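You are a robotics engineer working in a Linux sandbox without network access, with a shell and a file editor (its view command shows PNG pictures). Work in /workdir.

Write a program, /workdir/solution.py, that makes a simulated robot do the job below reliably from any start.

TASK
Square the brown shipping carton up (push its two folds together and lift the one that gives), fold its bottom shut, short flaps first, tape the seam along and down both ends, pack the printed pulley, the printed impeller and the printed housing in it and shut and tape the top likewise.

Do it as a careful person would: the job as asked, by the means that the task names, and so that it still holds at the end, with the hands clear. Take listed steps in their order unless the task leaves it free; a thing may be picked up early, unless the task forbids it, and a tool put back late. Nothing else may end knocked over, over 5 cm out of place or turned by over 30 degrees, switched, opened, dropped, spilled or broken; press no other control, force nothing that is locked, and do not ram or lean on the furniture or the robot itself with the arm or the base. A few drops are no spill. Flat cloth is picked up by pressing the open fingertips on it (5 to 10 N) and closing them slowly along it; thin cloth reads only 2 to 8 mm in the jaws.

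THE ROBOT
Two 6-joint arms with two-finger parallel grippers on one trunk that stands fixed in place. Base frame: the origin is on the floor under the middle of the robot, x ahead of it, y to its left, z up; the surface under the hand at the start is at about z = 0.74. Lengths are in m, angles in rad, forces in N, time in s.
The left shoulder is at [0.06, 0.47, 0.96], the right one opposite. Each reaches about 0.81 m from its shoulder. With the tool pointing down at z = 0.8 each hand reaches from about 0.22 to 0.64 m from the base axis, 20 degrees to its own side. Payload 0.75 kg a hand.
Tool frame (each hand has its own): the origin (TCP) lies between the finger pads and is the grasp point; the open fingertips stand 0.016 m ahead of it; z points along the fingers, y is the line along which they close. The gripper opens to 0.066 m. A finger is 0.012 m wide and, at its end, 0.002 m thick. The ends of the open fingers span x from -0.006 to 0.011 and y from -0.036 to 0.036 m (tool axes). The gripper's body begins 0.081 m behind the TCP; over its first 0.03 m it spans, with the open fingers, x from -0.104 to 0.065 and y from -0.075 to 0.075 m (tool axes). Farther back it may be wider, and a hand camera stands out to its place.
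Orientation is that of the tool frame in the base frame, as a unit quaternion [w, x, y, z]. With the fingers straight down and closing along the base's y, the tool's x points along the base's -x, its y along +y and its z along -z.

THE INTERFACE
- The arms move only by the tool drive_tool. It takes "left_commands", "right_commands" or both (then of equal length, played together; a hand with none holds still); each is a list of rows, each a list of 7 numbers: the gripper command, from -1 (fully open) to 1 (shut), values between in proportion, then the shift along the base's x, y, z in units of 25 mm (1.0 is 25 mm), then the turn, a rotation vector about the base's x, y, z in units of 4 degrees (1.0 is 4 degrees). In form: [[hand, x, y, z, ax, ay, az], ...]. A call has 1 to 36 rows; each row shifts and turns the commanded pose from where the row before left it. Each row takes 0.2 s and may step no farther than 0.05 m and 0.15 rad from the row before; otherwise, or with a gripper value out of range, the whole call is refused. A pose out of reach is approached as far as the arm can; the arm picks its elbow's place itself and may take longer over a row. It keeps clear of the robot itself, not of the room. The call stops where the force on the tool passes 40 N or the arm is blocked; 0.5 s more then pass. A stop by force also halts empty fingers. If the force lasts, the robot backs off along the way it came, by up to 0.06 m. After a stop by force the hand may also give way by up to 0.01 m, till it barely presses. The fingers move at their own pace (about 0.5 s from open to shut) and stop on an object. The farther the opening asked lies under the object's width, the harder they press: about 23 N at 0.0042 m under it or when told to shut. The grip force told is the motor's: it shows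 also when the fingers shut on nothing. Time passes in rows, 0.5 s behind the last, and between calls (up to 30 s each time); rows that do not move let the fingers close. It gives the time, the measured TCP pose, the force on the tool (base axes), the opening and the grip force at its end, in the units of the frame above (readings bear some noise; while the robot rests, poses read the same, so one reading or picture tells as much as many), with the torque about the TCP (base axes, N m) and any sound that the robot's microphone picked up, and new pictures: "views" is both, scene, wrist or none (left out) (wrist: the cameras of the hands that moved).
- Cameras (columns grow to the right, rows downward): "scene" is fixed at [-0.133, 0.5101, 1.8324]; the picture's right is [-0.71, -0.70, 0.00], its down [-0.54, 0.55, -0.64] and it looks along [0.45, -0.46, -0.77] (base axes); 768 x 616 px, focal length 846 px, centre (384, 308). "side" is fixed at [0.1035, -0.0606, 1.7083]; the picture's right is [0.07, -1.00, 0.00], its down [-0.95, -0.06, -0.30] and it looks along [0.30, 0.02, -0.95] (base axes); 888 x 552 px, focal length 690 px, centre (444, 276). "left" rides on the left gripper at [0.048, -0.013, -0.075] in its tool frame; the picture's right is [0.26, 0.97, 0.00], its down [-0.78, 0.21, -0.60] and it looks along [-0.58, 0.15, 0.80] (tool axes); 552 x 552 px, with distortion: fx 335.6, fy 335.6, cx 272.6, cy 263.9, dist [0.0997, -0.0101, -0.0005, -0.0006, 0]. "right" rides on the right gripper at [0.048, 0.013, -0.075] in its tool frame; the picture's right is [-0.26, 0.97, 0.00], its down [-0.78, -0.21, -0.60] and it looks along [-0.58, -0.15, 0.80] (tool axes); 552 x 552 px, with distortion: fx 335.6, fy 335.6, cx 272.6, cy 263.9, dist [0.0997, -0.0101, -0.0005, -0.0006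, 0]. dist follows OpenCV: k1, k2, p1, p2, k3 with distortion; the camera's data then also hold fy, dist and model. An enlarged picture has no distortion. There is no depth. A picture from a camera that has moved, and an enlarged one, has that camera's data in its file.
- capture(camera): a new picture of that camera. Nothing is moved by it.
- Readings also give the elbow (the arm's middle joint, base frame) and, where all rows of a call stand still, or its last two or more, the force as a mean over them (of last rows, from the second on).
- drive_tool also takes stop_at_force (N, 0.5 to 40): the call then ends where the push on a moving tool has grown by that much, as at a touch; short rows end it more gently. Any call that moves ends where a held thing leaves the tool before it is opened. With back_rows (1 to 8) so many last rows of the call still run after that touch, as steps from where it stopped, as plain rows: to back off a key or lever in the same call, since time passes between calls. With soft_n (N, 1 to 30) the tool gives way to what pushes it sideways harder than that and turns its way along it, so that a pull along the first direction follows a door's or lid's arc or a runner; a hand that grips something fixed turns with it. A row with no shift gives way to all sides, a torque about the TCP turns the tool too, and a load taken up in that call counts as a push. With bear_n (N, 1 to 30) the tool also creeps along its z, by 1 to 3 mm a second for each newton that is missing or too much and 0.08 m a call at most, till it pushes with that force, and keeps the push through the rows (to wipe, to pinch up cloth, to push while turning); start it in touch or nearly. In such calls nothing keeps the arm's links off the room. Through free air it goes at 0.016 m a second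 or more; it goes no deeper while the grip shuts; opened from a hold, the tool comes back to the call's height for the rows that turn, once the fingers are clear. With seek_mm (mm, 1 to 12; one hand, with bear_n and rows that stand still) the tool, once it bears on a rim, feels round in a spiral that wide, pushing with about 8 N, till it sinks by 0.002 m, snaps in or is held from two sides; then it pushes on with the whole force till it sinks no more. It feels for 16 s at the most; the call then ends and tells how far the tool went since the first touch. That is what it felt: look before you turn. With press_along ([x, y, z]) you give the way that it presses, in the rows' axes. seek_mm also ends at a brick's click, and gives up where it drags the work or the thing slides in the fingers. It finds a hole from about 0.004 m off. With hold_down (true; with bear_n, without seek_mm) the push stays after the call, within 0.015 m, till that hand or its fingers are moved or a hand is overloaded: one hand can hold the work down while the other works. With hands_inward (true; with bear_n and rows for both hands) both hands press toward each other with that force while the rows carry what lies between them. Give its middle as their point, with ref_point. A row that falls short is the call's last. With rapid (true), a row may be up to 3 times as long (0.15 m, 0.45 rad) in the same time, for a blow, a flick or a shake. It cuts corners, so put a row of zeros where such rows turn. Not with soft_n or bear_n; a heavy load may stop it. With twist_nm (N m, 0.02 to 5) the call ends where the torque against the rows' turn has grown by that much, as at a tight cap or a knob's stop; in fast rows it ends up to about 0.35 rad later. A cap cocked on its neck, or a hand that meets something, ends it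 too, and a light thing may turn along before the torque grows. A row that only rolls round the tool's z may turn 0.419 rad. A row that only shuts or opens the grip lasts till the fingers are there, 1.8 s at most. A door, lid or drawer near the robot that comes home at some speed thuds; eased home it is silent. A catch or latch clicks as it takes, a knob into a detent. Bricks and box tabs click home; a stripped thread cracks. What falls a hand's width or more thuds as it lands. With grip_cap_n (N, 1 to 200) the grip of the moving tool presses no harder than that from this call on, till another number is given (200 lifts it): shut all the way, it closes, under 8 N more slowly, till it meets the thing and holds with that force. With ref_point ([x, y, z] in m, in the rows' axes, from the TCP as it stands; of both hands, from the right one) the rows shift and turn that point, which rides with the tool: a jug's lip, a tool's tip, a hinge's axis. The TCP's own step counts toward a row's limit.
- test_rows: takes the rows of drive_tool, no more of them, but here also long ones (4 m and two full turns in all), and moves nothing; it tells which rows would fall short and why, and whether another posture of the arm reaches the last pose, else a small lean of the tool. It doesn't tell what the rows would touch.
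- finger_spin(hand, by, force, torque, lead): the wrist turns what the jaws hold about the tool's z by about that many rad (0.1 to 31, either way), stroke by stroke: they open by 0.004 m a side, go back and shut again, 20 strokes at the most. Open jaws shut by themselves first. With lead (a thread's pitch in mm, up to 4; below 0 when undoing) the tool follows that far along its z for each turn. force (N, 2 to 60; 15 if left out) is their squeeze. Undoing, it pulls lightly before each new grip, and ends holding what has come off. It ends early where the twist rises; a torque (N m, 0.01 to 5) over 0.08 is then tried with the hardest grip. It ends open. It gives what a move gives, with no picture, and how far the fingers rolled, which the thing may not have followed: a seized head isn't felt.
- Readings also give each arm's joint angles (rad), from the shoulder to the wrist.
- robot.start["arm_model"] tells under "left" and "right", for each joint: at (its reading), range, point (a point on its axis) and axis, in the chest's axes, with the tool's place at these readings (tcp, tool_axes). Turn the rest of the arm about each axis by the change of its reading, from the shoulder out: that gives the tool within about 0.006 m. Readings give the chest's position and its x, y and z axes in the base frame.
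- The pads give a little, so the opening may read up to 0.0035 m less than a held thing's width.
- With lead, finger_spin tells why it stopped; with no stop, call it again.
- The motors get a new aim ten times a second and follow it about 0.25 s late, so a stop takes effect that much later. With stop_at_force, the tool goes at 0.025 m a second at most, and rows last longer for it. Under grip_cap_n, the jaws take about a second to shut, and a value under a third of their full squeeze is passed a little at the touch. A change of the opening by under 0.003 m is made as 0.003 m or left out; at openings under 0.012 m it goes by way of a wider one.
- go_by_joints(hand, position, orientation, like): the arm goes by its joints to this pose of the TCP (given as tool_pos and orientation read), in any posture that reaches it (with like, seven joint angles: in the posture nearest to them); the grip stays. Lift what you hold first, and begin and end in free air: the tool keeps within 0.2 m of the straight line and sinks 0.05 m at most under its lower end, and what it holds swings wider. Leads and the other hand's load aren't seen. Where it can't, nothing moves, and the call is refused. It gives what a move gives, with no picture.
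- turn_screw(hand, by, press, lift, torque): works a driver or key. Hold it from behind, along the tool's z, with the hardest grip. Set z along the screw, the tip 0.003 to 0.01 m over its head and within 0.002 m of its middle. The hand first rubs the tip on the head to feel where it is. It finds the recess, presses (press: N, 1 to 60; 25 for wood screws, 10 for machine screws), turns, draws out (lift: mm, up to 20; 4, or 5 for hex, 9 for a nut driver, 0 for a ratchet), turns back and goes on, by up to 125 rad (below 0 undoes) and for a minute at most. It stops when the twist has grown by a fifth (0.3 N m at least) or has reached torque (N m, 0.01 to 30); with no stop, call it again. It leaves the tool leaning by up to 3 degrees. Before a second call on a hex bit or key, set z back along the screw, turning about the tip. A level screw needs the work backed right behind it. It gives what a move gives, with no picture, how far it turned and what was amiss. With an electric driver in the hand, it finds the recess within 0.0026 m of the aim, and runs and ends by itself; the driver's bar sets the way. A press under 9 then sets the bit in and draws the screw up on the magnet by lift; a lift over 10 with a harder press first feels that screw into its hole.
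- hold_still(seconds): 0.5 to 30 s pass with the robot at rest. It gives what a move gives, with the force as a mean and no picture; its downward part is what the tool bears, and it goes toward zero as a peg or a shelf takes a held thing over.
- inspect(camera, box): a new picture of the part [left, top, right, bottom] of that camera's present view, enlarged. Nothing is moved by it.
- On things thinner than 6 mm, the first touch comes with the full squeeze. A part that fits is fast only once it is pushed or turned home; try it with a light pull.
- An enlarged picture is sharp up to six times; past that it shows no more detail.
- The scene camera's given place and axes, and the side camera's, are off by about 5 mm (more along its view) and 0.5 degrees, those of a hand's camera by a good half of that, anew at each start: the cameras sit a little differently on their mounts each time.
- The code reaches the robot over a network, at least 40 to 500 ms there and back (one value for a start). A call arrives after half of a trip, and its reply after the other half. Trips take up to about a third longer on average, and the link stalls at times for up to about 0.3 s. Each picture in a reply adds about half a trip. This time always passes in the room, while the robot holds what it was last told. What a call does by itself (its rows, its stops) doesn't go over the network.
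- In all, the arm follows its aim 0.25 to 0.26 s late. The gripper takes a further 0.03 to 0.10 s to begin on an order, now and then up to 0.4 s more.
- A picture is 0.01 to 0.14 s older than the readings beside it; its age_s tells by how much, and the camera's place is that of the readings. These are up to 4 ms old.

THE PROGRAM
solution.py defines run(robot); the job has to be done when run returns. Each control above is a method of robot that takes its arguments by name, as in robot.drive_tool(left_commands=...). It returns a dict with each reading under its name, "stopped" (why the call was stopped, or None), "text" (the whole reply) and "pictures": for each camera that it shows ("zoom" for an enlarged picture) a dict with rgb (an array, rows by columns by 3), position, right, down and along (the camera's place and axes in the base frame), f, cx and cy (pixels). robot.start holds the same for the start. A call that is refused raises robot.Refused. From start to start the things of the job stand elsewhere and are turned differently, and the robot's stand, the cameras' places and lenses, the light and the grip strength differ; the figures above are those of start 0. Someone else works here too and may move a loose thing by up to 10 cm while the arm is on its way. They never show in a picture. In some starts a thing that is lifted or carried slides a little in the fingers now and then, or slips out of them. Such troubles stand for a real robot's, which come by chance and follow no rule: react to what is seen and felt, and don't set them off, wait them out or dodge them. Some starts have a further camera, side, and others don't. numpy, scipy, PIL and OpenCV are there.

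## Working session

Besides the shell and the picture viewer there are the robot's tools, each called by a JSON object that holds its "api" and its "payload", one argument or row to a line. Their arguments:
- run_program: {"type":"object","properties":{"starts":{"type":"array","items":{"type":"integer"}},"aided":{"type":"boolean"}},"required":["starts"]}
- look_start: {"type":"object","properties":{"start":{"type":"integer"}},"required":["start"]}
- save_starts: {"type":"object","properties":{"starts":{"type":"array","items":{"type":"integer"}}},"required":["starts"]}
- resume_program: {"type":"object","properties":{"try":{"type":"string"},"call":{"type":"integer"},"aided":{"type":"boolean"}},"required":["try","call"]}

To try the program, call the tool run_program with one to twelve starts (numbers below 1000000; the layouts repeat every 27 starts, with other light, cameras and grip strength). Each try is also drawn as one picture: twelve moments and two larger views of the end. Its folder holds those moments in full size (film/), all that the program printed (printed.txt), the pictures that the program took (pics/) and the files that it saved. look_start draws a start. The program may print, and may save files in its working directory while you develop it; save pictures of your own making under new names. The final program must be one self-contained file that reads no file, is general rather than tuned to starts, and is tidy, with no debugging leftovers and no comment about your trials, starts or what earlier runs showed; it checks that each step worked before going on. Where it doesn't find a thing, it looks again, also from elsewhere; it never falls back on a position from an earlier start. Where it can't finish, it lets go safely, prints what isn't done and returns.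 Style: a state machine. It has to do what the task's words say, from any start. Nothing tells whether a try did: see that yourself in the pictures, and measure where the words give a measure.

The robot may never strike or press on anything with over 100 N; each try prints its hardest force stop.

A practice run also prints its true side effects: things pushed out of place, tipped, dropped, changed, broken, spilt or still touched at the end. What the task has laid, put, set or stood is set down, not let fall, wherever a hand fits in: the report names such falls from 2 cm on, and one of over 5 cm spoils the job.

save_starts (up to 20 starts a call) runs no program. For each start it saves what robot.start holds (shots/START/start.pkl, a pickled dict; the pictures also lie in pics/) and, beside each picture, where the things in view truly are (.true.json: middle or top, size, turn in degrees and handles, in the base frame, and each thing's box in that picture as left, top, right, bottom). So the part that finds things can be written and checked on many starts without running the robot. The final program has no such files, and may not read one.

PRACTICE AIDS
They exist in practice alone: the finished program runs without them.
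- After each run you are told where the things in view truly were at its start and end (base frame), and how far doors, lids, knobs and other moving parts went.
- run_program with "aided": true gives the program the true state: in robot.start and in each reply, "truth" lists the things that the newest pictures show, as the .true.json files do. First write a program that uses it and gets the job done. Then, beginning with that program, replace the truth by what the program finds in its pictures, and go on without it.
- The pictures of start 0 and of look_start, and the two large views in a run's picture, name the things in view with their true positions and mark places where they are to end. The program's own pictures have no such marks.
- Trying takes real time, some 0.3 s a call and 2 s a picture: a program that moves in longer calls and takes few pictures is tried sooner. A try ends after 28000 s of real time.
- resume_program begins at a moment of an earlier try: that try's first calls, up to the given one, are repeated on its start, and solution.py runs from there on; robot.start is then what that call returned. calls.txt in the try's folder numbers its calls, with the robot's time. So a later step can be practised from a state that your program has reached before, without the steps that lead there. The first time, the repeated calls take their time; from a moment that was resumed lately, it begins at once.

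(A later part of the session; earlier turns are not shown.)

```bash
cd /workdir; cat src/30_cams.py src/40_carton.py
```

```text
# ----------------------------------------------------------------- cameras

COLOURS = {  # lowest and highest hue in degrees, least saturation
    "table": (75, 203, 0.15), "brown": (15, 55, 0.1), "red": (-70, 10, 0.2), "yellow": (37, 72, 0.42),
    "navy": (214, 250, 0.52), "orange": (22, 39, 0.42), "blue": (205, 224, 0.45)}


class View:
    """One picture, freed of its distortion, with its camera's lens and true pose."""

    def __init__(self, name, picture, arms):
        self.name, self.rgb, self.layers = name, np.ascontiguousarray(picture["rgb"]), {}
        self.focal = vec(picture["f"], picture.get("fy") or picture["f"])
        self.centre = vec(picture["cx"], picture["cy"]) - 0.5
        self.size = np.array(self.rgb.shape[1::-1])
        if picture.get("dist") is not None:
            lens = np.vstack([np.column_stack([np.diag(self.focal), self.centre]), EZ])
            self.rgb = cv2.undistort(self.rgb, lens, np.asarray(picture["dist"], float))
        R = np.column_stack([picture[key] for key in ("right", "down", "along")])
        self.pose = self.told = Pose(picture["position"], Rotation.from_matrix(R).as_matrix())
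        self.joints = {hand: arms.told_joints(hand) for hand in HANDS}
        if name in HANDS:
            self.mount = arms.told_pose(name).inverse() @ self.told

    def correct(self, zero, errors):
        """Puts the camera where it truly is, given the joints' zero errors and the mounts' errors."""
        error = errors.get(self.name, np.zeros(6))
        base = self.told
        if self.name in HANDS:
            base = forward(self.name, self.joints[self.name] + zero[self.name]) @ self.mount
        self.pose = base @ Pose(error[:3], turn(error[3:]))
        return self

    def pixel(self, points):
        """Where points show; those behind the camera land far outside."""
        d = (np.asarray(points, float) - self.pose.p) @ self.pose.R
        px = d[..., :2] / np.maximum(d[..., 2:], 0.01) * self.focal + self.centre
        return np.where(d[..., 2:] > 0.01, np.clip(px, -1e4, 1e4), -1e4)

    def ray(self, pixels):
        n = (np.asarray(pixels, float) - self.centre) / self.focal
        return np.concatenate([n, np.ones(n.shape[:-1] + (1,))], -1) @ self.pose.R.T

    def sample(self, image, points, blend=cv2.INTER_LINEAR):
        """The image's values at a grid of points; zero outside the picture."""
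        px = self.pixel(points).astype(np.float32)
        return cv2.remap(image, px[..., 0], px[..., 1], blend)

    def mask(self, colour):
        """1 where the picture has that colour, else 0."""
        if colour not in self.layers:
            smooth = cv2.GaussianBlur(self.rgb.astype(np.float32), (0, 0), 0.8)
            hue, saturation, value = cv2.split(cv2.cvtColor(smooth, cv2.COLOR_RGB2HSV))
            low, high, least = COLOURS[colour]
            fits = ((hue - low) % 360 < high - low) & (saturation > least) & (saturation * value > 9)
            if colour == "brown":  # in a strong light card looks grey, which can be told only against the table
                rays = self.ray(np.stack(np.meshgrid(*map(np.arange, self.size)), -1))
                x, y, _ = np.moveaxis(self.pose.p + rays * (TABLE - self.pose.p[2]) / np.minimum(rays[..., 2:], -1e-3), -1, 0)
                fits |= (saturation < 0.15) & (value > 85) & (x > 0.27) & (x < 0.57) & (np.abs(y) < 0.6)
            self.layers[colour] = fits.astype(np.float32)
        return self.layers[colour]

    def evidence(self, colour):
        """How much each pixel speaks for a thing of that colour: the table rules it out, anything else may hide it."""
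        if ("for", colour) not in self.layers:
            doubt = 0.03 if colour == "brown" else 0.15
            self.layers["for", colour] = (1 + doubt) * self.mask(colour) - (1 - doubt) * self.mask("table") - doubt
        return self.layers["for", colour]

    def slopes(self):
        """The products xx, xy and yy of the picture's slopes in colour."""
        if "slopes" not in self.layers:
            light = cv2.GaussianBlur(np.log(self.rgb.astype(np.float32) + 25), (0, 0), 1.2)
            x, y = (cv2.Sobel(light, -1, k, 1 - k, scale=1 / 8) for k in (1, 0))
            self.layers["slopes"] = np.stack([(a * b).mean(-1) for a, b in ((x, x), (x, y), (y, y))], -1)
        return self.layers["slopes"]

    def outline(self, solids, margin=0):
        """The pixels that some convex solids cover, as a window of the picture and a mask in it."""
        corners = [self.pixel(solid) for solid in solids]
        every = np.concatenate(corners)
        low = np.clip(every.min(0).astype(int) - margin, 0, self.size)
        high = np.clip(every.max(0).astype(int) + margin + 2, 0, self.size)
        if (high <= low).any() or every.min() <= -1e4:
            return np.s_[:1, :1], np.zeros((1, 1), np.uint8)
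        mask = np.zeros((high - low)[::-1], np.uint8)
        for px in corners:
            cv2.fillConvexPoly(mask, cv2.convexHull(np.round((px - low) * 8).astype(np.int32)), 1, shift=3)
        return np.s_[low[1]:high[1], low[0]:high[0]], mask


class Map:
    """A grid over the table, rows along x and columns along y."""

    def __init__(self, cell, xs=(0.12, 0.84), ys=(-0.8, 0.7)):
        self.cell, self.corner = cell, vec(xs[0], ys[0])
        self.xy = np.stack(np.meshgrid(np.arange(*xs, cell), np.arange(*ys, cell), indexing="ij"), -1)

    def at(self, z):
        return np.concatenate([self.xy, np.full(self.xy.shape[:2] + (1,), z)], -1)

    def index(self, point):
        i = np.round((np.asarray(point)[..., :2] - self.corner) / self.cell).astype(int)
        return np.clip(i[..., 0], 0, self.xy.shape[0] - 1), np.clip(i[..., 1], 0, self.xy.shape[1] - 1)


def box_kernel(n):
    return np.ones((n, n), np.uint8)


class Calibration:
    """Finds the joints' zero errors and the cameras' true mounts by matching the table's grain between pictures."""

    GRID = Map(0.00125)
    PATCH = 22

    def __init__(self, views):
        self.views = views
        self.names = sorted({view.name for view in views})
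        spread = [[0.02, 0.01, 0.01, 0.05, 0.04, 0.05]] * 2
        spread += [[0.003] * 3 + [0.005] * 3 if name in HANDS else [0.006] * 3 + [0.009] * 3 for name in self.names]
        self.spread = np.concatenate(spread)
        self.values = np.zeros(len(self.spread))
        self.apply(self.values)

    def apply(self, values):
        parts = values.reshape(-1, 6)
        self.zero, self.errors = dict(zip(HANDS, parts)), dict(zip(self.names, parts[2:]))
        for view in self.views:
            view.correct(self.zero, self.errors)

    def grain(self, view):
        """The table's grain as seen from straight above, and where it is seen."""
        points = self.GRID.at(TABLE)
        green = cv2.morphologyEx(view.mask("table").astype(np.uint8), cv2.MORPH_CLOSE, box_kernel(5))
        seen = view.sample(cv2.erode(green, box_kernel(5)), points, cv2.INTER_NEAREST).astype(np.float32)
        seen *= np.linalg.norm(points - view.pose.p, axis=-1) * 0.45 < view.pose.p[2] - TABLE
        light = view.sample(np.log(cv2.GaussianBlur(view.rgb.sum(-1).astype(np.float32), (0, 0), 0.7) + 20), points)
        fine, coarse = (cv2.GaussianBlur(light * seen, (0, 0), s) / (cv2.GaussianBlur(seen, (0, 0), s) + 1e-3)
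                        for s in (0.9, 3.5))
        return np.clip((fine - coarse) * seen, -0.1, 0.1), cv2.blur(seen, (2 * self.PATCH + 1,) * 2)

    def match(self, a, b, reach, stride):
        """Points of the map a and where their grain lies on the map b."""
        (grain_a, cover_a), (grain_b, cover_b) = a, b
        w, pairs = self.PATCH, []
        wide = cv2.copyMakeBorder(grain_b, reach, reach, reach, reach, cv2.BORDER_CONSTANT)
        usable = (cover_a > 0.85) & (cover_b > (0.4 if reach > 20 else 0.8))
        for i, j in np.argwhere(usable[w:-w:stride, w:-w:stride]) * stride + w:
            score = cv2.matchTemplate(wide[i - w:i + w + 2 * reach + 1, j - w:j + w + 2 * reach + 1],
                                      grain_a[i - w:i + w + 1, j - w:j + w + 1], cv2.TM_CCORR)
            m, n = np.unravel_index(score.argmax(), score.shape)
            if not (0 < m < 2 * reach and 0 < n < 2 * reach):
                continue
            found = wide[i - w + m:i + w + m + 1, j - w + n:j + w + n + 1]
            if score[m, n] > 0.35 * norm(found) * norm(grain_a[i - w:i + w + 1, j - w:j + w + 1]):
                peak = [0.5 * (s[0] - s[2]) / (s[0] - 2 * s[1] + s[2] - 1e-12)
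                        for s in (score[m - 1:m + 2, n], score[m, n - 1:n + 2])]
                pairs.append([self.GRID.xy[i, j], self.GRID.xy[i, j] + (vec(m, n) - reach + peak) * self.GRID.cell])
        if len(pairs) < 8:
            return None
        pairs = np.array(pairs)
        _, agree = cv2.estimateAffine2D(pairs[:, 0] * 1000, pairs[:, 1] * 1000, ransacReprojThreshold=4)
        pairs = pairs[agree[:, 0] > 0]
        if len(pairs) < 8 or agree.mean() < 0.25:
            return None
        pairs = pairs[::math.ceil(len(pairs) / 24)]
        return np.concatenate([pairs, np.full((len(pairs), 2, 1), TABLE)], -1)

    def refine(self, reach, stride):
        """One round of matching and fitting. Gives the matched pictures of each camera and the error left."""
        maps = [self.grain(view) for view in self.views]
        ties = []
        for i, a in enumerate(self.views):
            for j, b in enumerate(self.views[:i]):
                pairs = self.match(maps[i], maps[j], reach, stride)
                if pairs is not None:
                    ties.append((i, a.pixel(pairs[:, 0]), j, b.pixel(pairs[:, 1])))
        if not ties:
            return {}, math.inf
        owner = np.concatenate([np.full(len(tie[1]), tie[k]) for k in (0, 2) for tie in ties])
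        pixels = np.concatenate([tie[k] for k in (1, 3) for tie in ties])
        rays = {i: self.views[i].ray(pixels[owner == i]) @ self.views[i].pose.R for i in set(owner)}

        def misfit(values):
            self.apply(values)
            points = np.zeros((len(owner), 2))
            for i, ray in rays.items():
                camera = self.views[i].pose
                d = ray @ camera.R.T
                points[owner == i] = camera.p[:2] + d[:, :2] * (TABLE - camera.p[2]) / d[:, 2:]
            first, second = np.split(points, 2)
            return np.concatenate([(first - second).ravel() / 0.001, values / self.spread])

        fit = least_squares(misfit, self.values, x_scale=self.spread, loss="soft_l1", max_nfev=15)
        self.values = fit.x
        self.apply(self.values)
        matched = {name: sum(self.views[i].name == name for i in rays) for name in self.names}
        return matched, float(np.median(np.abs(fit.fun[:-len(self.values)]))) * 0.001

    def run(self):
        for reach, stride in ((48, 24), (24, 24), (8, 22), (4, 22)):
            matched, error = self.refine(reach, stride)
        return all(matched.get(hand, 0) >= 4 for hand in HANDS) and error < 0.001


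SURVEY = np.radians([[41, 24, 62, -2, 92, -92], [89, 10, 106, -68, 92, -74], [71, -7, 130, -97, 44, -64],
                     [41, 28, 63, 1, 86, 107], [-24, -27, 144, 74, 58, 94], [-44, -44, 155, 68, 78, 24]])
PARK = np.radians([0, -40, 120, 0, 85, 0])


def peering(hand, target, azimuth, dip, distance):
    """A pose from which the hand's camera sees the target clear of the fingers. The angles are in degrees."""
    R = leaning(heading(rad(azimuth)), dip + 21)
    return Pose(target - R @ (unit(vec(-0.36, 0.09 * SIDE[hand], 0.93)) * distance + vec(0.048, 0, -0.075)), R)


def lookouts(hand, target, cameras, distance=0.42):
    """Poses from which to peer at a target, first those that leave the fixed cameras' view of it free."""
    found = []
    for swing, dip in itertools.product((0, 20, 40, 60, -20), (45, 35, 57)):
        pose = peering(hand, target, -SIDE[hand] * (90 - swing), dip, distance)
        if ease(hand, [pose]) > 0.1:
            _, elbow, wrist = links(hand, inverse(hand, pose))
            arm = np.concatenate([np.linspace(pose.p, wrist, 4), np.linspace(wrist, elbow, 5)])
            free = [np.linalg.norm(np.cross(arm - camera, unit(target - camera)), axis=1).min() for camera in cameras]
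            found.append((abs(swing) + abs(dip - 45) - 1000 * np.minimum(free, 0.19).sum(), pose))
    return [pose for _, pose in sorted(found, key=lambda entry: entry[0])]


# ------------------------------------------------------------------ carton

LONG, WIDE, FLAP, CARD = 0.22, 0.15, 0.075, 0.0035
WALLS = ("front", "left", "back", "right")
SHORT_WALLS, LONG_WALLS = ("left", "right"), ("front", "back")
CREASE = {"front": 0.0513, "back": 0.0513, "left": 0.0475, "right": 0.0475}  # from a wall's middle to its flaps
TOP, BOTTOM = 1, -1


class Carton:
    """The carton's place and shape. Its x runs to the left wall, y to the back wall and z to the top flaps.

    It rests with one end up (TOP or BOTTOM), or lies with a wall down. The angle between the front and the left
    wall is its square; a flap's angle is 0 in line with its wall and 90 when shut. Both are in degrees.
    """

    def __init__(self, rest, place, yaw, square=90.0, flaps=None, taped=()):
        self.rest, self.yaw, self.square, self.taped = rest, yaw, square, taped
        self.flaps = {key: 90.0 if key[1] in taped else (flaps or {}).get(key, 0.0)
                      for key in itertools.product(WALLS, (TOP, BOTTOM))}
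        if rest in WALLS:
            middle, along, out, _ = self.wall(rest)
            R, height = np.array([along, np.cross(-out, along), -out]), middle @ out + CARD / 2
        else:
            R = np.diag([1.0, rest, rest])
            height = max(CREASE[wall] + max(FLAP * math.cos(rad(self.flaps[wall, -rest])), CARD / 2) for wall in WALLS)
        self.pose = Pose(vec(place[0], place[1], TABLE + height), turn(EZ * yaw) @ R)

    def but(self, **changes):
        """A copy with some things changed."""
        flaps = {**self.flaps, **changes.pop("flaps", {})}
        kept = {"rest": self.rest, "place": self.pose.p, "yaw": self.yaw, "square": self.square, "taped": self.taped}
        return Carton(**{**kept, **changes}, flaps=flaps)

    def moved(self, motion):
        """The carton as it comes to rest after this motion."""
        pose = motion @ self.pose
        downs = {**{wall: self.wall(wall)[2] for wall in WALLS}, TOP: -EZ, BOTTOM: EZ}
        rest = min(downs, key=lambda key: pose.R[2] @ downs[key])
        along = pose.R @ (self.wall(rest)[1] if rest in WALLS else EX)
        return self.but(rest=rest, place=pose.p, yaw=bearing(along))

    def wall(self, name):
        """A wall's middle, its level direction and its outward normal in the carton's axes, and its length."""
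        slant = vec(-math.cos(rad(self.square)), math.sin(rad(self.square)), 0)
        sign = 1 if name in ("front", "left") else -1
        if name in LONG_WALLS:
            middle, along, length = -sign * slant * WIDE / 2, sign * EX, LONG
        else:
            middle, along, length = sign * EX * LONG / 2, sign * slant, WIDE
        out = vec(along[1], -along[0], 0)
        return middle + out * CARD / 2, along, out, length

    def hinge(self, name):
        """The middle of the crease of a wall's upper flap, and the wall's outward normal."""
        middle, _, out, _ = self.wall(name)
        return self.pose @ (middle + EZ * self.rest * CREASE[name]), self.pose.R @ out

    def facing(self, walls):
        """Which of two opposite walls faces which hand."""
        return dict(zip(HANDS, sorted(walls, key=lambda wall: -self.pose.R[1] @ self.wall(wall)[2])))

    def upper(self, walls):
        """The angles of these walls' upper flaps."""
        return [self.flaps[wall, self.rest] for wall in walls]

    def panels(self):
        """The corners of the walls and flaps: for each wall the wall itself, its top flap and its bottom flap."""
        quads = []
        for name in WALLS:
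            middle, along, out, length = self.wall(name)
            side, rise = along * (length + CARD) / 2, EZ * CREASE[name]
            quads.append([middle - side - rise, middle + side - rise, middle + side + rise, middle - side + rise])
            for end in (TOP, BOTTOM):
                angle, root, side = rad(self.flaps[name, end]), middle + rise * end, along * (length / 2 - 0.003)
                reach = (EZ * end * math.cos(angle) - out * math.sin(angle)) * FLAP
                quads.append([root - side, root + side, root + side + reach, root - side + reach])
        return self.pose @ np.array(quads)

    def apart(self, other):
        """The farthest that a corner of the walls lies from its like."""
        return float(np.linalg.norm(self.panels()[::3] - other.panels()[::3], axis=-1).max())
```

```bash
cd /workdir; cat src/50_sight.py src/60_ground.py
```

```text
# ------------------------------------------------------------------- sight


def cylinder(u, v, radius, low, high):
    ring = np.linspace(0, 2 * math.pi, 20, endpoint=False)
    return np.array([[u + radius * math.cos(t), v + radius * math.sin(t), z] for z in (low, high) for t in ring])


def block(us, vs, zs):
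    return np.array([[u, v, z] for u in us for v in vs for z in zs])


# A shape gives, for each colour, convex solids in the thing's own axes, with the origin on its underside.
PARTS = {"pulley": {"red": [cylinder(0, 0, 0.026, 0, 0.02), cylinder(0, 0, 0.01, 0, 0.03)]},
         "impeller": {"navy": [cylinder(0, 0, 0.0265, 0, 0.024)]},
         "housing": {"yellow": [block((-0.03, 0.03), (-0.02, 0.02), (0, 0.034)),
                                block((-0.038, 0.038), (-0.022, 0.022), (0, 0.003))]}}
ON_EDGE = Pose(vec(0, 0.013, 0.026), turn(EX * math.pi / 2))
GUN = {"orange": [cylinder(0.0355, 0.009, 0.054, 0.004, 0.053)],
       "blue": [cylinder(0.0355, 0.009, 0.037, 0.05, 0.054), block((-0.153, -0.033), (-0.0285, -0.0085), (0.014, 0.044))]}
GUN_FRAME = block((-0.045, 0.155), (-0.063, 0.0), (0, 0.055))
WORKTOP = Map(0.005, (0.14, 0.72), (-0.8, 0.66))


def placed(x, y, yaw, z=TABLE):
    return Pose(vec(x, y, z), turn(EZ * yaw))


def climb(score, values, steps, halvings=4):
    """Seeks the highest score near the given values, one value at a time and in ever smaller steps."""
    values = np.array(values, float)
    best = score(values)
    for k in range(halvings + 1):
        before = -math.inf
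        while best > before:
            before = best
            for step in np.concatenate([np.diag(steps), -np.diag(steps)]) / 2 ** k:
                while (trial := score(values + step)) > best + 1e-6:
                    values, best = values + step, trial
    return best, values


def cover(views, shape, pose):
    """The evidence under a shape's outlines."""
    total = 0.0
    for view in views:
        for colour, solids in shape.items():
            window, mask = view.outline([pose @ solid for solid in solids])
            total += float((view.evidence(colour)[window] * mask).sum())
    return total


def likeness(views, shape, pose):
    """From 0 to 1: how well the two best views show the shape's colours inside its outlines and not around them."""
    marks = [0.0, 0.0]
    for view in views:
        inside = around = area = 0.0
        for colour, solids in shape.items():
            halo = 1 + int(0.012 * view.focal[0] / norm(pose.p - view.pose.p))
            window, mask = view.outline([pose @ solid for solid in solids], halo)
            seen = view.mask(colour)[window]
            inside += (seen * mask).sum()
            around += (seen * (cv2.dilate(mask, box_kernel(2 * halo + 1)) - mask)).sum()
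            area += mask.sum()
        marks.append((inside - around) / (area + 60))
    return float(np.mean(sorted(marks)[-2:]))


def spots(views, colour, z, radius, count, grid=WORKTOP):
    """The places where the views, laid over each other at that height, show most of a colour."""
    points = grid.at(z)
    votes = sum(view.sample(view.evidence(colour), points) for view in views)
    votes = cv2.GaussianBlur(votes, (0, 0), 0.5 * radius / grid.cell)
    found = []
    for _ in range(count):
        found.append(grid.xy[np.unravel_index(votes.argmax(), votes.shape)])
        votes[np.linalg.norm(grid.xy - found[-1], axis=-1) < 2.5 * radius] = -1e3
    return found


def around(place, reach):
    return Map(0.005, (place[0] - reach, place[0] + reach), (place[1] - reach, place[1] + reach))


def fit_shape(views, shape, places, yaws, z=TABLE):
    """The best pose of a shape that lies at one of the places, and its likeness."""
    fits = []
    for place in places:
        def score(values):
            return cover(views, shape, placed(*values, z))

        start = max((climb(score, [*place[:2], yaw], [0.008, 0.008, 0], 0) for yaw in yaws), key=lambda fit: fit[0])
        pose = placed(*climb(score, start[1], [0.004, 0.004, 0.16 if len(yaws) > 1 else 0], 3)[1], z)
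        fits.append((pose, likeness(views, shape, pose)))
    return max(fits, key=lambda fit: fit[1])


def find_part(views, name, gun, grid=WORKTOP, z=TABLE):
    """A part's pose, with its y along the line on which to grip it, and whether any line will do; or None."""
    shape, yaws = PARTS[name], np.radians([0, 30, 60, 90, 120, 150])
    (colour, solids), = shape.items()
    places = spots(views, colour, z + 0.018, 0.025, 5 if grid is WORKTOP else 2, grid)
    if gun:
        body = gun @ np.linspace((-0.15, -0.0185, 0), (0.06, 0.005, 0), 12)
        places = [place for place in places if np.linalg.norm(body[:, :2] - place, axis=1).min() > 0.05]
    if not places:
        return None
    pose, mark = fit_shape(views, shape, places, yaws if name == "housing" else [0], z)
    if name != "housing" and mark < 0.75:
        edge, edge_mark = fit_shape(views, {colour: [ON_EDGE @ solid for solid in solids]}, places, yaws, z)
        if edge_mark > max(mark + 0.1, 0.5):
            return edge, False
    return (pose, name != "housing") if mark > 0.4 else None


def find_gun(views, grid=WORKTOP):
    """The pose of the tape gun as it lies on the table, or None."""
    hub = vec(0.0355, 0.009, 0)
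    shape = {colour: [solid - hub for solid in solids] for colour, solids in GUN.items()}
    places = spots(views, "blue", TABLE + 0.053, 0.04, 4, grid)
    pose, mark = fit_shape(views, shape, places, np.radians(np.arange(0, 360, 15)))
    return pose - pose.R @ hub if mark > 0.3 else None


EDGE_STEPS = (np.arange(10) + 0.5) / 10


def carton_score(views, carton, edges=True):
    """How well the carton's outline covers brown, and how well its edges lie on edges of the pictures."""
    quads = carton.panels()
    total = cover(views, {"brown": quads}, Pose(np.zeros(3), np.eye(3)))
    if not edges:
        return total
    weights = np.ones((len(WALLS), 3, 4))
    weights[:, 0] = 0, 1, 0, 0
    weights[:, 1:, 0] = [[min(abs(carton.flaps[wall, end]) / 40, 1) for end in (TOP, BOTTOM)] for wall in WALLS]
    first, last = quads.reshape(-1, 3), np.roll(quads, -1, 1).reshape(-1, 3)
    points = first[:, None] + (last - first)[:, None] * EDGE_STEPS[:, None]
    origin, u, v = quads[:, 0], quads[:, 1] - quads[:, 0], quads[:, 3] - quads[:, 0]
    dual = np.linalg.inv(np.stack([u, v, np.cross(u, v)], -1))
    local = np.einsum("qij,eskj->eski".replace("k", "q"), dual, points[:, :, None] - origin)
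    for view in views:
        eye = np.einsum("qij,qj->qi", dual, view.pose.p - origin)
        share = local[..., 2] / (local[..., 2] - eye[:, 2] + 1e-12)
        hit = local[..., :2] + share[..., None] * (eye[:, :2] - local[..., :2])
        hidden = ((share > 0.004) & (share < 1) & (np.abs(hit - 0.5) < 0.49).all(-1)).any(-1)
        dx, dy = (view.pixel(last) - view.pixel(first)).T[..., None]
        length = np.hypot(dx, dy) + 1e-6
        xx, xy, yy = np.moveaxis(view.sample(view.slopes(), points), -1, 0)
        across = np.sqrt(np.maximum(xx * dy * dy - 2 * xy * dx * dy + yy * dx * dx, 0)) / length
        marks = (np.tanh(across / 0.04) - 0.3) * (~hidden & (xx > 0)) * np.minimum(length, 500)
        total += 0.8 * float(weights.ravel() @ marks.sum(-1))
    return total


def fit_carton(views, carton, walls=WALLS, squares=True, edges=True):
    """Fits the carton's place, its square and the upper flaps of these walls, starting from the one given."""
    keys = [(wall, carton.rest) for wall in walls if carton.rest not in WALLS + carton.taped]
    keys = [key for key in keys if key[0] in LONG_WALLS or min(carton.upper(LONG_WALLS)) < 30]

    def build(values):
        return carton.but(place=values[:2], yaw=values[2], square=float(np.clip(values[3], 2, 135)),
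                          flaps=dict(zip(keys, values[4:])))

    def rough(values):
        return carton_score(views, build(values), False)

    def fine(values):
        return carton_score(views, build(values)) - 15 * np.minimum(np.abs(values - start)[4:], 40).sum()

    start = values = vec(*carton.pose.p[:2], carton.yaw, carton.square, *(carton.flaps[key] for key in keys))
    steps = vec(0.004, 0.004, 0.04, 4 * squares, *[4] * len(keys))
    best, values = climb(rough, values, steps * (np.arange(len(steps)) < 4) * 4, 2)
    for _ in range((1 + bool(keys)) * edges):
        for i in range(4, len(values)):
            trials = [np.where(np.arange(len(values)) == i, angle, values) for angle in range(-75, 126, 3)]
            values = max(trials + [values], key=fine)
        best, values = climb(fine, values, steps, 3)
    return best, build(values)


def carton_likeness(views, carton):
    return likeness(views, {"brown": list(carton.panels() - carton.pose.p)}, Pose(carton.pose.p, np.eye(3)))


def best_carton(views, guesses, keep, walls=WALLS, squares=True):
    """The guesses are fitted by their outlines, and the best of them by their edges too."""
    rough = sorted((fit_carton(views, guess, (), squares, False) for guess in guesses), key=lambda fit: -fit[0])
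    kept = []
    for _, carton in rough:
        if len(kept) < keep and all(carton.rest != other.rest or carton.apart(other) > 0.01 for other in kept):
            kept.append(carton)
    return max((fit_carton(views, carton, walls, squares) for carton in kept), key=lambda fit: fit[0])


def find_flat_carton(views):
    guesses = [Carton("front", place, rad(yaw), 2) for place in spots(views, "brown", TABLE + 0.01, 0.12, 2)
               for yaw in (30, 90, 150)]
    carton = best_carton(views, guesses, 1, squares=False)[1]
    fits = [fit_carton(views, carton.but(yaw=carton.yaw + flip), squares=False) for flip in (0, math.pi)]
    carton = max(fits, key=lambda fit: fit[0])[1]
    return carton if carton_likeness(views, carton) > 0.6 else None


def find_carton(views, guesses, anyhow):
    """The carton, if it is much like one of the guesses (the likeliest first); with anyhow, also if it is not."""
    place, = spots(views, "brown", guesses[0].pose.p[2], 0.1, 1, around(guesses[0].pose.p, 0.25))
    fits = [best_carton(views, [guess, guess.but(place=place)], 1) for guess in guesses]
    score, carton = max(fits, key=lambda fit: fit[0] * (1.02 if fit is fits[0] else 1))
    if anyhow:
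        turns = [Pose(np.zeros(3), turn(EZ * rad(yaw)) @ turn(tumble)) for yaw in (0, 45, 90, 135)
                 for tumble in (0 * EZ, EX * math.pi / 2, EY * math.pi / 2, -EY * math.pi / 2)]
        others = [guesses[0].moved(motion).but(place=place) for motion in turns]
        other_score, other = best_carton(views, others + [others[0].but(square=20)], 3)
        carton = other if other_score > 1.03 * score else carton
    return carton if carton_likeness(views, carton) > (0.6 if anyhow else 0.78) else None


def follow_carton(views, carton):
    """The carton's present place, its shape being known."""
    place, = spots(views, "brown", carton.pose.p[2], 0.1, 1, around(carton.pose.p, 0.15))
    return best_carton(views, [carton, carton.but(place=place)], 2, (), False)[1]


def gun_hold(dip, u=-0.052, w=0.024):
    """The hand's pose in the gun's axes."""
    return Pose(vec(u, -0.0185, w), axes(slanted(EX, dip), y=-EY))


def fit_hold(views, tool, hold):
    """How the gun sits in the hand: it can swing between the pads and slide along them."""
    def score(values):
        return cover(views, GUN, tool @ gun_hold(*values).inverse())

    start = deg(math.asin(-hold.R[2, 2])), hold.p[0], hold.p[2]
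    return gun_hold(*climb(score, start, [4, 0.004, 0.002], 3)[1])


# ------------------------------------------------------------------ ground

HAND_BODY = np.concatenate([
    block((-0.006, 0.006), (-0.035, 0.035), [TIP]), block((-0.008, 0.008), (-0.043, 0.043), [0]),
    block((-0.025, 0.025), (-0.066, 0.066), [-0.045]), block((-0.022, 0.022), (-0.078, 0, 0.078), (-0.075, -0.11)),
    block((0.035, 0.065), (-0.03, 0.03), (-0.07, -0.1)), block((-0.11, -0.05), (-0.021, 0.021), (-0.085, -0.14)),
    block((-0.03, 0.03), (-0.03, 0.03), [-0.2])])
STAND_EDGE, STAND_TOP = 0.165, 0.85  # the robot's own platform
BARE = np.where(WORKTOP.xy[..., 0] < STAND_EDGE, STAND_TOP, TABLE)
GRIP_HEIGHT = 0.022  # of the grasp point over a part's underside


def solids_of(shape, pose):
    return [pose @ solid for solids in shape.values() for solid in solids]


def stamp(heights, solids):
    """A height map with these solids standing on it."""
    heights = heights.copy()
    for solid in solids:
        mask = np.zeros(heights.shape, np.uint8)
        cv2.fillConvexPoly(mask, cv2.convexHull(np.stack(WORKTOP.index(solid)[::-1], -1).astype(np.int32)), 1)
        heights[mask > 0] = np.maximum(heights[mask > 0], solid[:, 2].max())
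    return heights


def clearance(heights, points):
    """How far, up to 6 cm, the points stay from all that stands on a height map."""
    near = (heights > TABLE) & (np.linalg.norm(WORKTOP.xy - points[:, :2].mean(0), axis=-1) < 0.3)
    near &= heights > points[:, 2].min() - 0.06
    aside = cdist(points[:, :2], WORKTOP.xy[near])
    return float(np.hypot(aside, np.maximum(points[:, 2:] - heights[near], 0)).min(initial=0.06))


class Ground:
    """The table's near edge, and the heights of what stands on the table and is no part of the job."""

    def __init__(self, views, known):
        def bare(z):
            green = sum(view.sample(view.mask("table"), WORKTOP.at(z)) > 0.9 for view in views)
            seen = green > 0.22 * sum(view.sample(np.ones_like(view.mask("table")), WORKTOP.at(z)) for view in views)
            return cv2.morphologyEx(seen.astype(np.uint8), cv2.MORPH_CLOSE, box_kernel(3)) > 0

        x, y = np.moveaxis(WORKTOP.xy, -1, 0)
        table = bare(TABLE)
        self.edge = float(x[np.argmax(table[:, np.abs(y[0]) < 0.55].mean(1) > 0.3), 0])
        job = cv2.dilate((stamp(np.zeros(x.shape), known) > 0).astype(np.uint8), box_kernel(9)) > 0
        end = y[0, np.argmax(table.mean(0) > 0.1)]
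        taken = ~table & ~job & (x > self.edge + 0.02) & (y > end + 0.03)
        taken = cv2.morphologyEx(taken.astype(np.uint8), cv2.MORPH_OPEN, box_kernel(3)) > 0
        behind = np.maximum.accumulate(taken, axis=0)
        slope = behind * 0.03 + 1.5 * WORKTOP.cell * np.cumsum(behind, axis=0)
        self.heights = np.maximum(TABLE + np.where(bare(TABLE + 0.05), 0.04 * taken, slope), BARE)
        self.depth = float(x[taken & (y > -0.12) & (y < 0.12)].min(initial=0.72))


def grips(hand, part, any_line, dips, skew=0):
    """The poses in which a hand can take a part that stands so, or set it down so."""
    angles = range(0, 360, 15) if any_line else {skew, -skew, 180 + skew, 180 - skew}
    poses = (Pose(part.p + EZ * GRIP_HEIGHT, leaning(part.R @ heading(rad(angle)), dip)) for dip in dips for angle in angles)
    return [pose for pose in poses if ease(hand, [pose + EZ * 0.09, pose]) > 0.03]


def roomiest(hand, poses, heights):
    """Of some poses the one with room for the hand, an easy posture and steep fingers; or None."""
    def worth(pose):
        room = min(clearance(heights, pose @ HAND_BODY), 0.02)
        return 100 * room + 2 * min(ease(hand, [pose]), 0.2) - pose.R[2, 2] - 0.05 * abs(inverse(hand, pose)[5])

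    return max(poses, key=worth, default=None)
```

```bash
cd /workdir; sed -n 1,430p src/70_job.py
```

```text
# --------------------------------------------------------------------- job

NO_PUSH = {hand: np.zeros(3) for hand in HANDS}
GAPS = {"pulley": (0.02, 0.058), "impeller": (0.02, 0.058), "housing": (0.028, 0.054), "gun": (0.016, 0.028)}
SLOTS = {"pulley": (-0.027, -0.036), "housing": (0.027, -0.032), "impeller": (-0.008, 0.036)}  # along and across
FLOOR = TABLE + 2 * CARD
ROLLER, TEETH, ROLLER_RADIUS = vec(0.142, -0.051, 0.028), vec(0.1295, -0.0255, 0.028), 0.012
AT_WALL = LONG / 2 + CARD + ROLLER_RADIUS  # from the carton's middle to the roller on an end wall
FAR_LEAN, NEAR_LEAN = 17, 56
GUN_ALOFT = Pose(vec(0.4, -0.42, 1.04), axes(-EZ, x=-EY))
SHUT_ANGLE = 68  # long flaps that are let go spring back farther than this
MOST_VISITS = 9


def flap_axes(out, angle):
    """Along a flap from its crease, and the normal of its outer face."""
    c, s = math.cos(rad(angle)), math.sin(rad(angle))
    return EZ * c - out * s, out * c + EZ * s


def stations(first, last, step):
    return np.linspace(first, last, max(math.ceil(abs(last - first) / step), 1) + 1)


class Job:
    """The state machine. A state is a method that gives the name of the next state, or None to choose anew."""

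    def __init__(self, robot):
        self.robot, self.arms = robot, Arms(robot, self.crowding)
        self.fixed = [name for name in robot.start["pictures"] if name not in HANDS]
        self.errors, self.lookout = {}, {hand: [forward(hand, PARK)] for hand in HANDS}
        self.carton = self.expected = self.ground = self.gun = self.home = self.hold = self.seam = None
        self.middle, self.shelf, self.drift, self.laid = 0.39, 0.36, np.zeros(3), False
        self.parts, self.held, self.packed, self.visits, self.rips = {}, {}, set(), Counter(), Counter()

    def run(self, state="calibrate"):
        while state != "done":
            self.visits[state, len(self.taped)] += 1
            if state != "choose" and self.visits[state, len(self.taped)] > MOST_VISITS or self.visits["trouble"] > 25:
                return self.give_up(state)
            try:
                state = getattr(self, state)() or "choose"
            except (Trouble, self.robot.Refused) as trouble:
                print("%s: %s" % (state, trouble))
                self.visits["trouble"] += 1
                self.back_off()
                state = "choose" if self.ground else state

    @property
    def taped(self):
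        return self.carton.taped if self.carton else ()

    @property
    def end(self):
        """The end of the carton that is to be shut next."""
        return TOP if BOTTOM in self.taped else BOTTOM

    def choose(self):
        """Looks at the carton and picks the step that its state calls for."""
        if "gun" in self.held.values() or self.gun.apart(self.home)[0] > 0.025:
            return "return_gun"
        self.see_carton()
        if self.laid and self.carton.rest == self.end and min(self.carton.upper(LONG_WALLS)) > SHUT_ANGLE:
            self.carton = self.carton.but(taped=self.taped + (self.end,))
        carton, self.laid = self.carton, False
        if TOP in self.taped:
            return "finish"
        if self.in_the_way():
            return "clear"
        if carton.rest in LONG_WALLS and carton.square < 60:
            return "lay" if carton.square < 10 and self.lies_amiss() else "square_up"
        if carton.rest != self.end:
            return "roll"
        if self.stands_amiss():
            return "turn"
        if self.to_pack():
            return "spread" if max(carton.upper(LONG_WALLS)) > -35 else "pack"
        return "fold_short" if min(carton.upper(SHORT_WALLS)) < 78 else "fold_long"

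    def finish(self):
        self.arms.swing({hand: PARK for hand in HANDS})
        print("The carton is packed and taped shut.")
        return "done"

    def give_up(self, state):
        try:
            if self.held.get("right") == "gun":
                self.return_gun()
            for hand in list(self.held):
                self.put_aside(hand)
            self.arms.swing({hand: PARK for hand in HANDS})
        except (Trouble, self.robot.Refused) as trouble:
            print("Letting go: %s" % trouble)
        steps = {"taping the bottom": BOTTOM in self.taped, **{"packing the " + name: name in self.packed for name in PARTS},
                 "taping the top": TOP in self.taped}
        print("Stuck at %s. Not done: %s." % (state, ", ".join(step for step, done in steps.items() if not done)))

    def back_off(self):
        """After trouble: lets go of the carton, notes what is still in the hands and lifts them clear."""
        arms = self.arms
        for hand in sorted(HANDS, key=lambda hand: hand not in self.held):
            if not self.holds(hand):
                self.held.pop(hand, None)
                arms.load[hand], arms.contact[hand] = (0.0, np.zeros(3)), EZ * TIP
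            back = arms.pose(hand) - arms.pose(hand).R[:, 2] * 0.03
            high = back + EZ * np.clip(1.0 - back.p[2], 0, 0.15)
            moves = [lambda: arms.press({hand: np.zeros(3)}),
                     lambda: hand in self.held or arms.set_grip({hand: opening(arms.gap(hand) + 0.015)}, grip_cap_n=200),
                     lambda: arms.move({hand: back}, step=0.015), lambda: arms.move({hand: high}, step=0.025),
                     lambda: arms.anchor(hand, arms.aim[hand])]
            for move in moves:
                try:
                    move()
                except (Trouble, self.robot.Refused):
                    continue

    # ---- looking

    def pictures(self, hands=HANDS):
        views = [View(name, self.robot.capture(camera=name)["pictures"][name], self.arms) for name in (*hands, *self.fixed)]
        return [view.correct(self.arms.zero, self.errors) for view in views]

    def withdraw(self, hands=HANDS, choice=0):
        """The hands go up to where they look at the middle of the table."""
        self.arms.grip.update({hand: OPEN for hand in hands if hand not in self.held})
        self.arms.swing({hand: self.lookout[hand][choice % len(self.lookout[hand])] for hand in hands})

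    def peer(self, hand, target, choice=0):
        """Pictures of a place on the table with the hand's camera over it."""
        poses = [peering(hand, vec(*target[:2], TABLE), azimuth, dip, 0.4) for dip in (69, 55) for azimuth in range(0, 360, 45)]
        poses = [pose for pose in poses if ease(hand, [pose]) > 0.1 and pose.p[1] * SIDE[hand] > 0.05]
        if poses:
            poses.sort(key=lambda pose: np.abs(inverse(hand, pose)[3:] - PARK[3:]).sum())
            self.arms.grip[hand] = OPEN
            self.arms.swing({hand: poses[choice % len(poses)]})
        return self.pictures([hand])

    def sweep(self, hands=HANDS, choice=0):
        """Pictures of the table from above, half by half."""
        views = []
        for hand in hands:
            for y in (0.1, 0.3, 0.5):
                views += self.peer(hand, vec(0.42, y * SIDE[hand]), choice)
            self.withdraw([hand])
        return views

    def calibrate(self):
        arms, views = self.arms, []
        shift = np.radians([3, -2, 2, 8, -5, 15]) * (self.visits["calibrate", 0] - 1)
        for k in range(len(SURVEY)):
            arms.swing({"left": SURVEY[k - 3] + shift, "right": SURVEY[k] + shift}, rest=1, views="wrist")
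            views += [View(hand, arms.reading["pictures"][hand], arms) for hand in HANDS]
        arms.swing({hand: PARK for hand in HANDS})
        for hand in HANDS:
            arms.anchor(hand, PARK)
        views += self.pictures(())
        calibration = Calibration(views)
        if not calibration.run():
            raise Trouble("the cameras' pictures of the table do not agree")
        self.errors = calibration.errors
        cameras = [view.pose.p for view in views[-len(self.fixed):]]
        for hand in HANDS:
            arms.set_zero(hand, calibration.zero[hand])
            self.lookout[hand] = lookouts(hand, vec(self.middle, 0, 0.82), cameras)
        return "survey"

    def survey(self):
        """Finds all things and the free room, and settles where the work is done."""
        views = self.pictures(()) + self.sweep(choice=self.visits["survey", 0] - 1) + self.pictures()
        self.gun = self.home = find_gun(views)
        self.carton = find_flat_carton(views)
        self.parts = {name: find_part(views, name, self.gun) for name in PARTS}
        for name, found in {"tape gun": self.gun, "carton": self.carton, **self.parts}.items():
            if found is None:
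                raise Trouble("the %s is not seen" % name)
        self.ground = Ground(views, self.solids())
        self.middle = float(np.clip(self.ground.depth - 0.19, 0.375, 0.395))
        self.shelf = max(0.34, self.flat_place()[1] + 0.375)

    def see_carton(self):
        for choice in range(3):
            self.withdraw(choice=3 * choice)
            views = self.pictures()
            carton = find_carton(views, [guess for guess in (self.expected, self.carton) if guess], choice > 0)
            if carton:
                self.carton, self.expected = carton, None
                for name in set(PARTS) - self.packed - set(self.held.values()):
                    was = self.parts[name][0]
                    if cover(views, PARTS[name], was) < -150:
                        self.parts[name] = find_part(views, name, self.gun, around(was.p, 0.16)) or self.parts[name]
                return
        raise Trouble("the carton is not seen")

    def confirm_carton(self):
        """With the hands about to touch it, makes sure that the carton is still where it was seen."""
        carton = follow_carton(self.pictures(()), self.carton)
        if carton.apart(self.carton) > 0.012:
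            self.carton = carton
            raise Trouble("the carton has been moved")

    def solids(self, but=None):
        solids = [] if but == "carton" else list(self.carton.panels())
        solids += [] if but == "gun" else solids_of(GUN, self.gun) + [self.gun @ GUN_FRAME]
        for name in set(PARTS) - self.packed - {but}:
            solids += solids_of(PARTS[name], self.parts[name][0])
        return solids

    def heights(self, but=None):
        return stamp(self.ground.heights, self.solids(but))

    def crowding(self, hand):
        """A measure of how near a pose brings the hand and its load to things, and to the other hand at its pose."""
        heights = self.heights(self.held.get(hand)) if self.ground else BARE
        heights = stamp(heights, self.expected.panels() if self.expected else [])
        body = HAND_BODY
        if self.held.get(hand) == "gun":
            body = np.concatenate([body, self.hold.inverse() @ GUN_FRAME])

        def measure(pose, other):
            points = pose @ body
            room = min(clearance(heights, points), points[:, 2].min() - TABLE, cdist(points, other @ HAND_BODY).min() - 0.025)
            return max(0.035 - room, 0)

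        return measure

    def alone(self, hand, goal):
        """One hand swings to its goal while the other gets out of the way."""
        self.arms.swing({hand: goal, OTHER[hand]: PARK})

    # ---- the parts

    def holds(self, hand):
        low, high = GAPS.get(self.held.get(hand), (1, 0))
        return low < self.arms.gap(hand) < high

    def check_hold(self, hand):
        if not self.holds(hand):
            raise Trouble("the %s is not in the %s hand" % (self.held[hand], hand))

    def in_the_way(self):
        if self.to_pack():
            names = [name for name in self.to_pack() if not self.packing_grips(name)]
        else:
            names = [name for name in set(PARTS) - self.packed if self.parts[name][0].p[1] < self.shelf - 0.02]
        return list(self.held.values()) or sorted(names, key=lambda name: -self.parts[name][0].p[1])

    def to_pack(self):
        return [name for name in PARTS if name not in self.packed] if self.end == self.carton.rest == TOP else []

    def packing_grips(self, name):
        return grips("left", *self.parts[name], [70])

    def seek_part(self, name):
        """Looks for a part that is not where it was: in the carton, then all over the table."""
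        if self.to_pack() and self.is_inside(name):
            return self.packed.add(name)
        self.withdraw()
        for choice in range(2):
            found = find_part(self.sweep(choice=choice), name, self.gun)
            if found:
                self.parts[name] = found
                return None
        raise Trouble("the %s is not seen" % name)

    def pick(self, hand, name, choices):
        """Takes a part by the best of the grips that choices() gives. Gives the part's pose in the hand, or None."""
        arms = self.arms
        arms.grip[hand] = OPEN
        for _ in range(4):
            grip = roomiest(hand, choices(), self.heights(name))
            if grip is None:
                return None
            self.alone(hand, grip + EZ * 0.09)
            arms.move({hand: grip + EZ * 0.05})
            was = self.parts[name][0]
            found = find_part(self.pictures([hand]), name, self.gun, around(was.p, 0.12))
            if found is None:
                arms.move({hand: grip + EZ * 0.12})
                return self.seek_part(name)
            self.parts[name] = found
            if norm(found[0].p - was.p) < 0.015 and (near := sorted(choices(), key=lambda pose: pose.apart(grip)[1])):
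                if near[0].apart(grip)[1] < 0.3:
                    return self.close_on(hand, name, near[0])
            arms.move({hand: grip + EZ * 0.09})
        raise Trouble("the %s keeps moving" % name)

    def close_on(self, hand, name, grip):
        arms = self.arms
        arms.move({hand: grip + EZ * 0.035})
        arms.settle([hand])
        arms.move({hand: grip}, step=0.012)
        if arms.miss(hand)[2] > 0.006:
            raise Trouble("the fingers came down on something")
        self.held[hand] = name
        arms.set_grip({hand: SHUT})
        self.check_hold(hand)
        self.hold = Pose(grip.p - EZ * GRIP_HEIGHT, placed(0, 0, bearing(np.cross(grip.R[:, 1], EZ))).R).inverse() @ grip
        arms.move({hand: grip + EZ * 0.08}, step=0.025)
        self.check_hold(hand)
        return self.hold

    def release(self, hand, width=0.066):
        self.check_hold(hand)
        self.arms.set_grip({hand: opening(width)})
        return self.held.pop(hand)

    def put_aside(self, hand):
        """Sets the held part down: the left hand out of the carton's way, the right hand in the left's reach."""
        arms, name = self.arms, self.held[hand]
        heights = self.heights(name)
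        wish = vec(0.35, self.shelf) if hand == "left" else vec(0.4, 0.1)
        room = cv2.distanceTransform((heights <= TABLE).astype(np.uint8), cv2.DIST_L2, 5) * WORKTOP.cell
        x, y = np.moveaxis(WORKTOP.xy, -1, 0)
        cost = np.linalg.norm(WORKTOP.xy - wish, axis=-1) + 10 * np.maximum(0.062 - room, 0)
        cost[(x < self.ground.edge + 0.045) | (y < (self.shelf if hand == "left" else -0.02))] = math.inf
        for k in np.argsort(cost, axis=None)[:600:3]:
            parts = [placed(x.flat[k], y.flat[k], rad(angle)) for angle in range(0, 360, 15)]
            if name == "housing":
                parts = [part for part in parts if abs(part.R[1, 0]) > 0.9]
            parts = [part for part in parts if grips("left", part, False, [70]) and
                     ease(hand, [part @ self.hold + EZ * 0.08, part @ self.hold]) > 0.05]
            if parts:
                break
        else:
            raise Trouble("there is no room for the %s" % name)
        put = roomiest(hand, [part @ self.hold for part in parts], heights)
        arms.swing({hand: put + EZ * 0.08})
        arms.move({hand: put + EZ * 0.02})
        arms.move({hand: put + EZ * 0.001}, step=0.008)
        self.release(hand)
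        self.parts[name] = put @ self.hold.inverse(), name != "housing"
        arms.move({hand: put + EZ * 0.09}, step=0.03)
        self.parts[name] = find_part(self.pictures([hand]), name, self.gun, around(put.p, 0.08)) or self.parts[name]

    def clear(self):
        """Takes the parts out of the way of the carton and the hands."""
        for hand in list(self.held):
            self.put_aside(hand)
        for name in self.in_the_way():
            def choices(hand):
                tries = (grips(hand, *self.parts[name], (90, 80, 70, 60, 50), skew) for skew in (0, 15, 30))
                return next(filter(None, tries), [])

            hand = "left" if choices("left") else "right"
            if self.pick(hand, name, lambda: choices(hand)) is None:
                break
            self.put_aside(hand)
            if hand == "right":
                break

    def is_inside(self, name):
        """Looks down into the carton for a part."""
        self.arms.grip["left"] = OPEN
        for azimuth in (-90, -45):
            self.arms.swing({"left": peering("left", level(self.carton.pose.p) + EZ * FLOOR, azimuth, 74, 0.36)})
            if find_part(self.pictures(["left"]), name, self.gun, around(self.carton.pose.p, 0.07), FLOOR):
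                return True
        return False

    def pack(self):
        """Lowers one part into the carton, the hand leaning so that its body passes between the flaps."""
        arms, name = self.arms, self.to_pack()[0]
        if self.pick("left", name, lambda: self.packing_grips(name)) is None:
            return
        along, across = SLOTS[name]
        _, left = self.carton.hinge(self.carton.facing(LONG_WALLS)["left"])
        middle = Pose(level(self.carton.pose.p) + left * across + EZ * (FLOOR + GRIP_HEIGHT + 0.003),
                      leaning(left * np.sign(across), 70))
        slot = middle + np.cross(left, EZ) * along
        arms.shift({"left": EZ * 0.13})
        arms.swing({"left": middle + EZ * 0.21})
        self.confirm_carton()
        arms.move({"left": middle + EZ * 0.11}, step=0.03)
        arms.settle(["left"])
        arms.follow({"left": [middle + EZ * 0.055, slot + EZ * 0.04, slot]}, step=0.012)
        if arms.miss("left")[2] > 0.01:
            raise Trouble("the %s does not go down into the carton" % name)
        self.release("left", arms.gap("left") + 0.01)
        arms.follow({"left": [slot + EZ * 0.04, middle + EZ * 0.055, middle + EZ * 0.21]}, step=0.025)
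        if not self.is_inside(name):
            raise Trouble("the %s is not seen in the carton" % name)
        self.packed.add(name)

    # ---- erecting the carton

    def flat_place(self):
        """Where the flat carton's middle has to lie for the right hand to find room beside the tape gun."""
        gun = max(solid[:, 1].max() for solid in solids_of(GUN, self.gun))
        return vec(self.middle, max(-0.1, gun + 0.14 + (LONG + WIDE) / 2), 0)

    def lies_amiss(self):
        return norm(level(self.carton.pose.p) - self.flat_place()) > 0.025 or abs(wrap(self.carton.yaw - math.pi / 2)) > 0.14

    def lay(self):
        """Slides the flat carton under the fingertips until its folds face the hands."""
        arms, carton = self.arms, self.carton
        centre = level(carton.pose.p) + EZ * (TABLE + 0.01)
        angle, shift = np.clip(wrap(math.pi / 2 - carton.yaw), -0.8, 0.8), self.flat_place() - level(centre)

        def easiest(hand, offset, angle, shift):
            point = centre + heading(carton.yaw) * offset
            tools = [tip_at(point, leaning(heading(rad(azimuth)), dip))
                     for azimuth in -SIDE[hand] * np.arange(0, 121, 15) for dip in (80, 67, 54)]
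            paths = [[tool.about(centre, EZ * angle * t) + shift * t for t in np.linspace(0, 1, 9)] for tool in tools]
            return max(paths, key=lambda path: min(ease(hand, [path[0] + EZ * 0.06] + path), 0.2) - 0.02 * SIDE[hand] * path[0].R[1, 2])

        def plans():
            yield {hand: easiest(hand, 0.11 * SIDE[hand], angle, shift) for hand in HANDS}
            room = self.ground.depth - 0.02 - carton.panels()[..., 0].max()
            for share, hand in itertools.product((1, 0.6, 0.3), HANDS):
                yield {hand: easiest(hand, 0, 0, np.minimum(shift, (room, 1, 1)) * share)}

        paths = next((plan for plan in plans() if min(map(ease, plan, plan.values())) > 0.1), None)
        if paths is None:
            raise Trouble("the flat carton is out of reach")
        arms.swing({hand: paths[hand][0] + EZ * 0.06 if hand in paths else PARK for hand in HANDS})
        self.confirm_carton()
        arms.move({hand: path[0] + EZ * 0.015 for hand, path in paths.items()})
        arms.move({hand: path[0] for hand, path in paths.items()}, step=0.006)
        arms.press({hand: -EZ * (6 + 4 / len(paths)) for hand in paths})
        self.expected, *_ = (carton.moved(path[-1] @ path[0].inverse()) for path in paths.values())
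        arms.follow(paths, step=0.015, twist=0.06)
        arms.press({hand: np.zeros(3) for hand in paths})
        arms.shift({hand: EZ * 0.07 for hand in paths}, step=0.025)

    def square_up(self):
        """Pushes the two folds together, lifts the right one, and folds the walls past square so that they stay."""
        arms, carton = self.arms, self.carton
        way = heading(carton.yaw)
        foot = level(carton.panels()[3 * WALLS.index(carton.rest)].mean(0)) - way * LONG / 2 + EZ * TABLE
```

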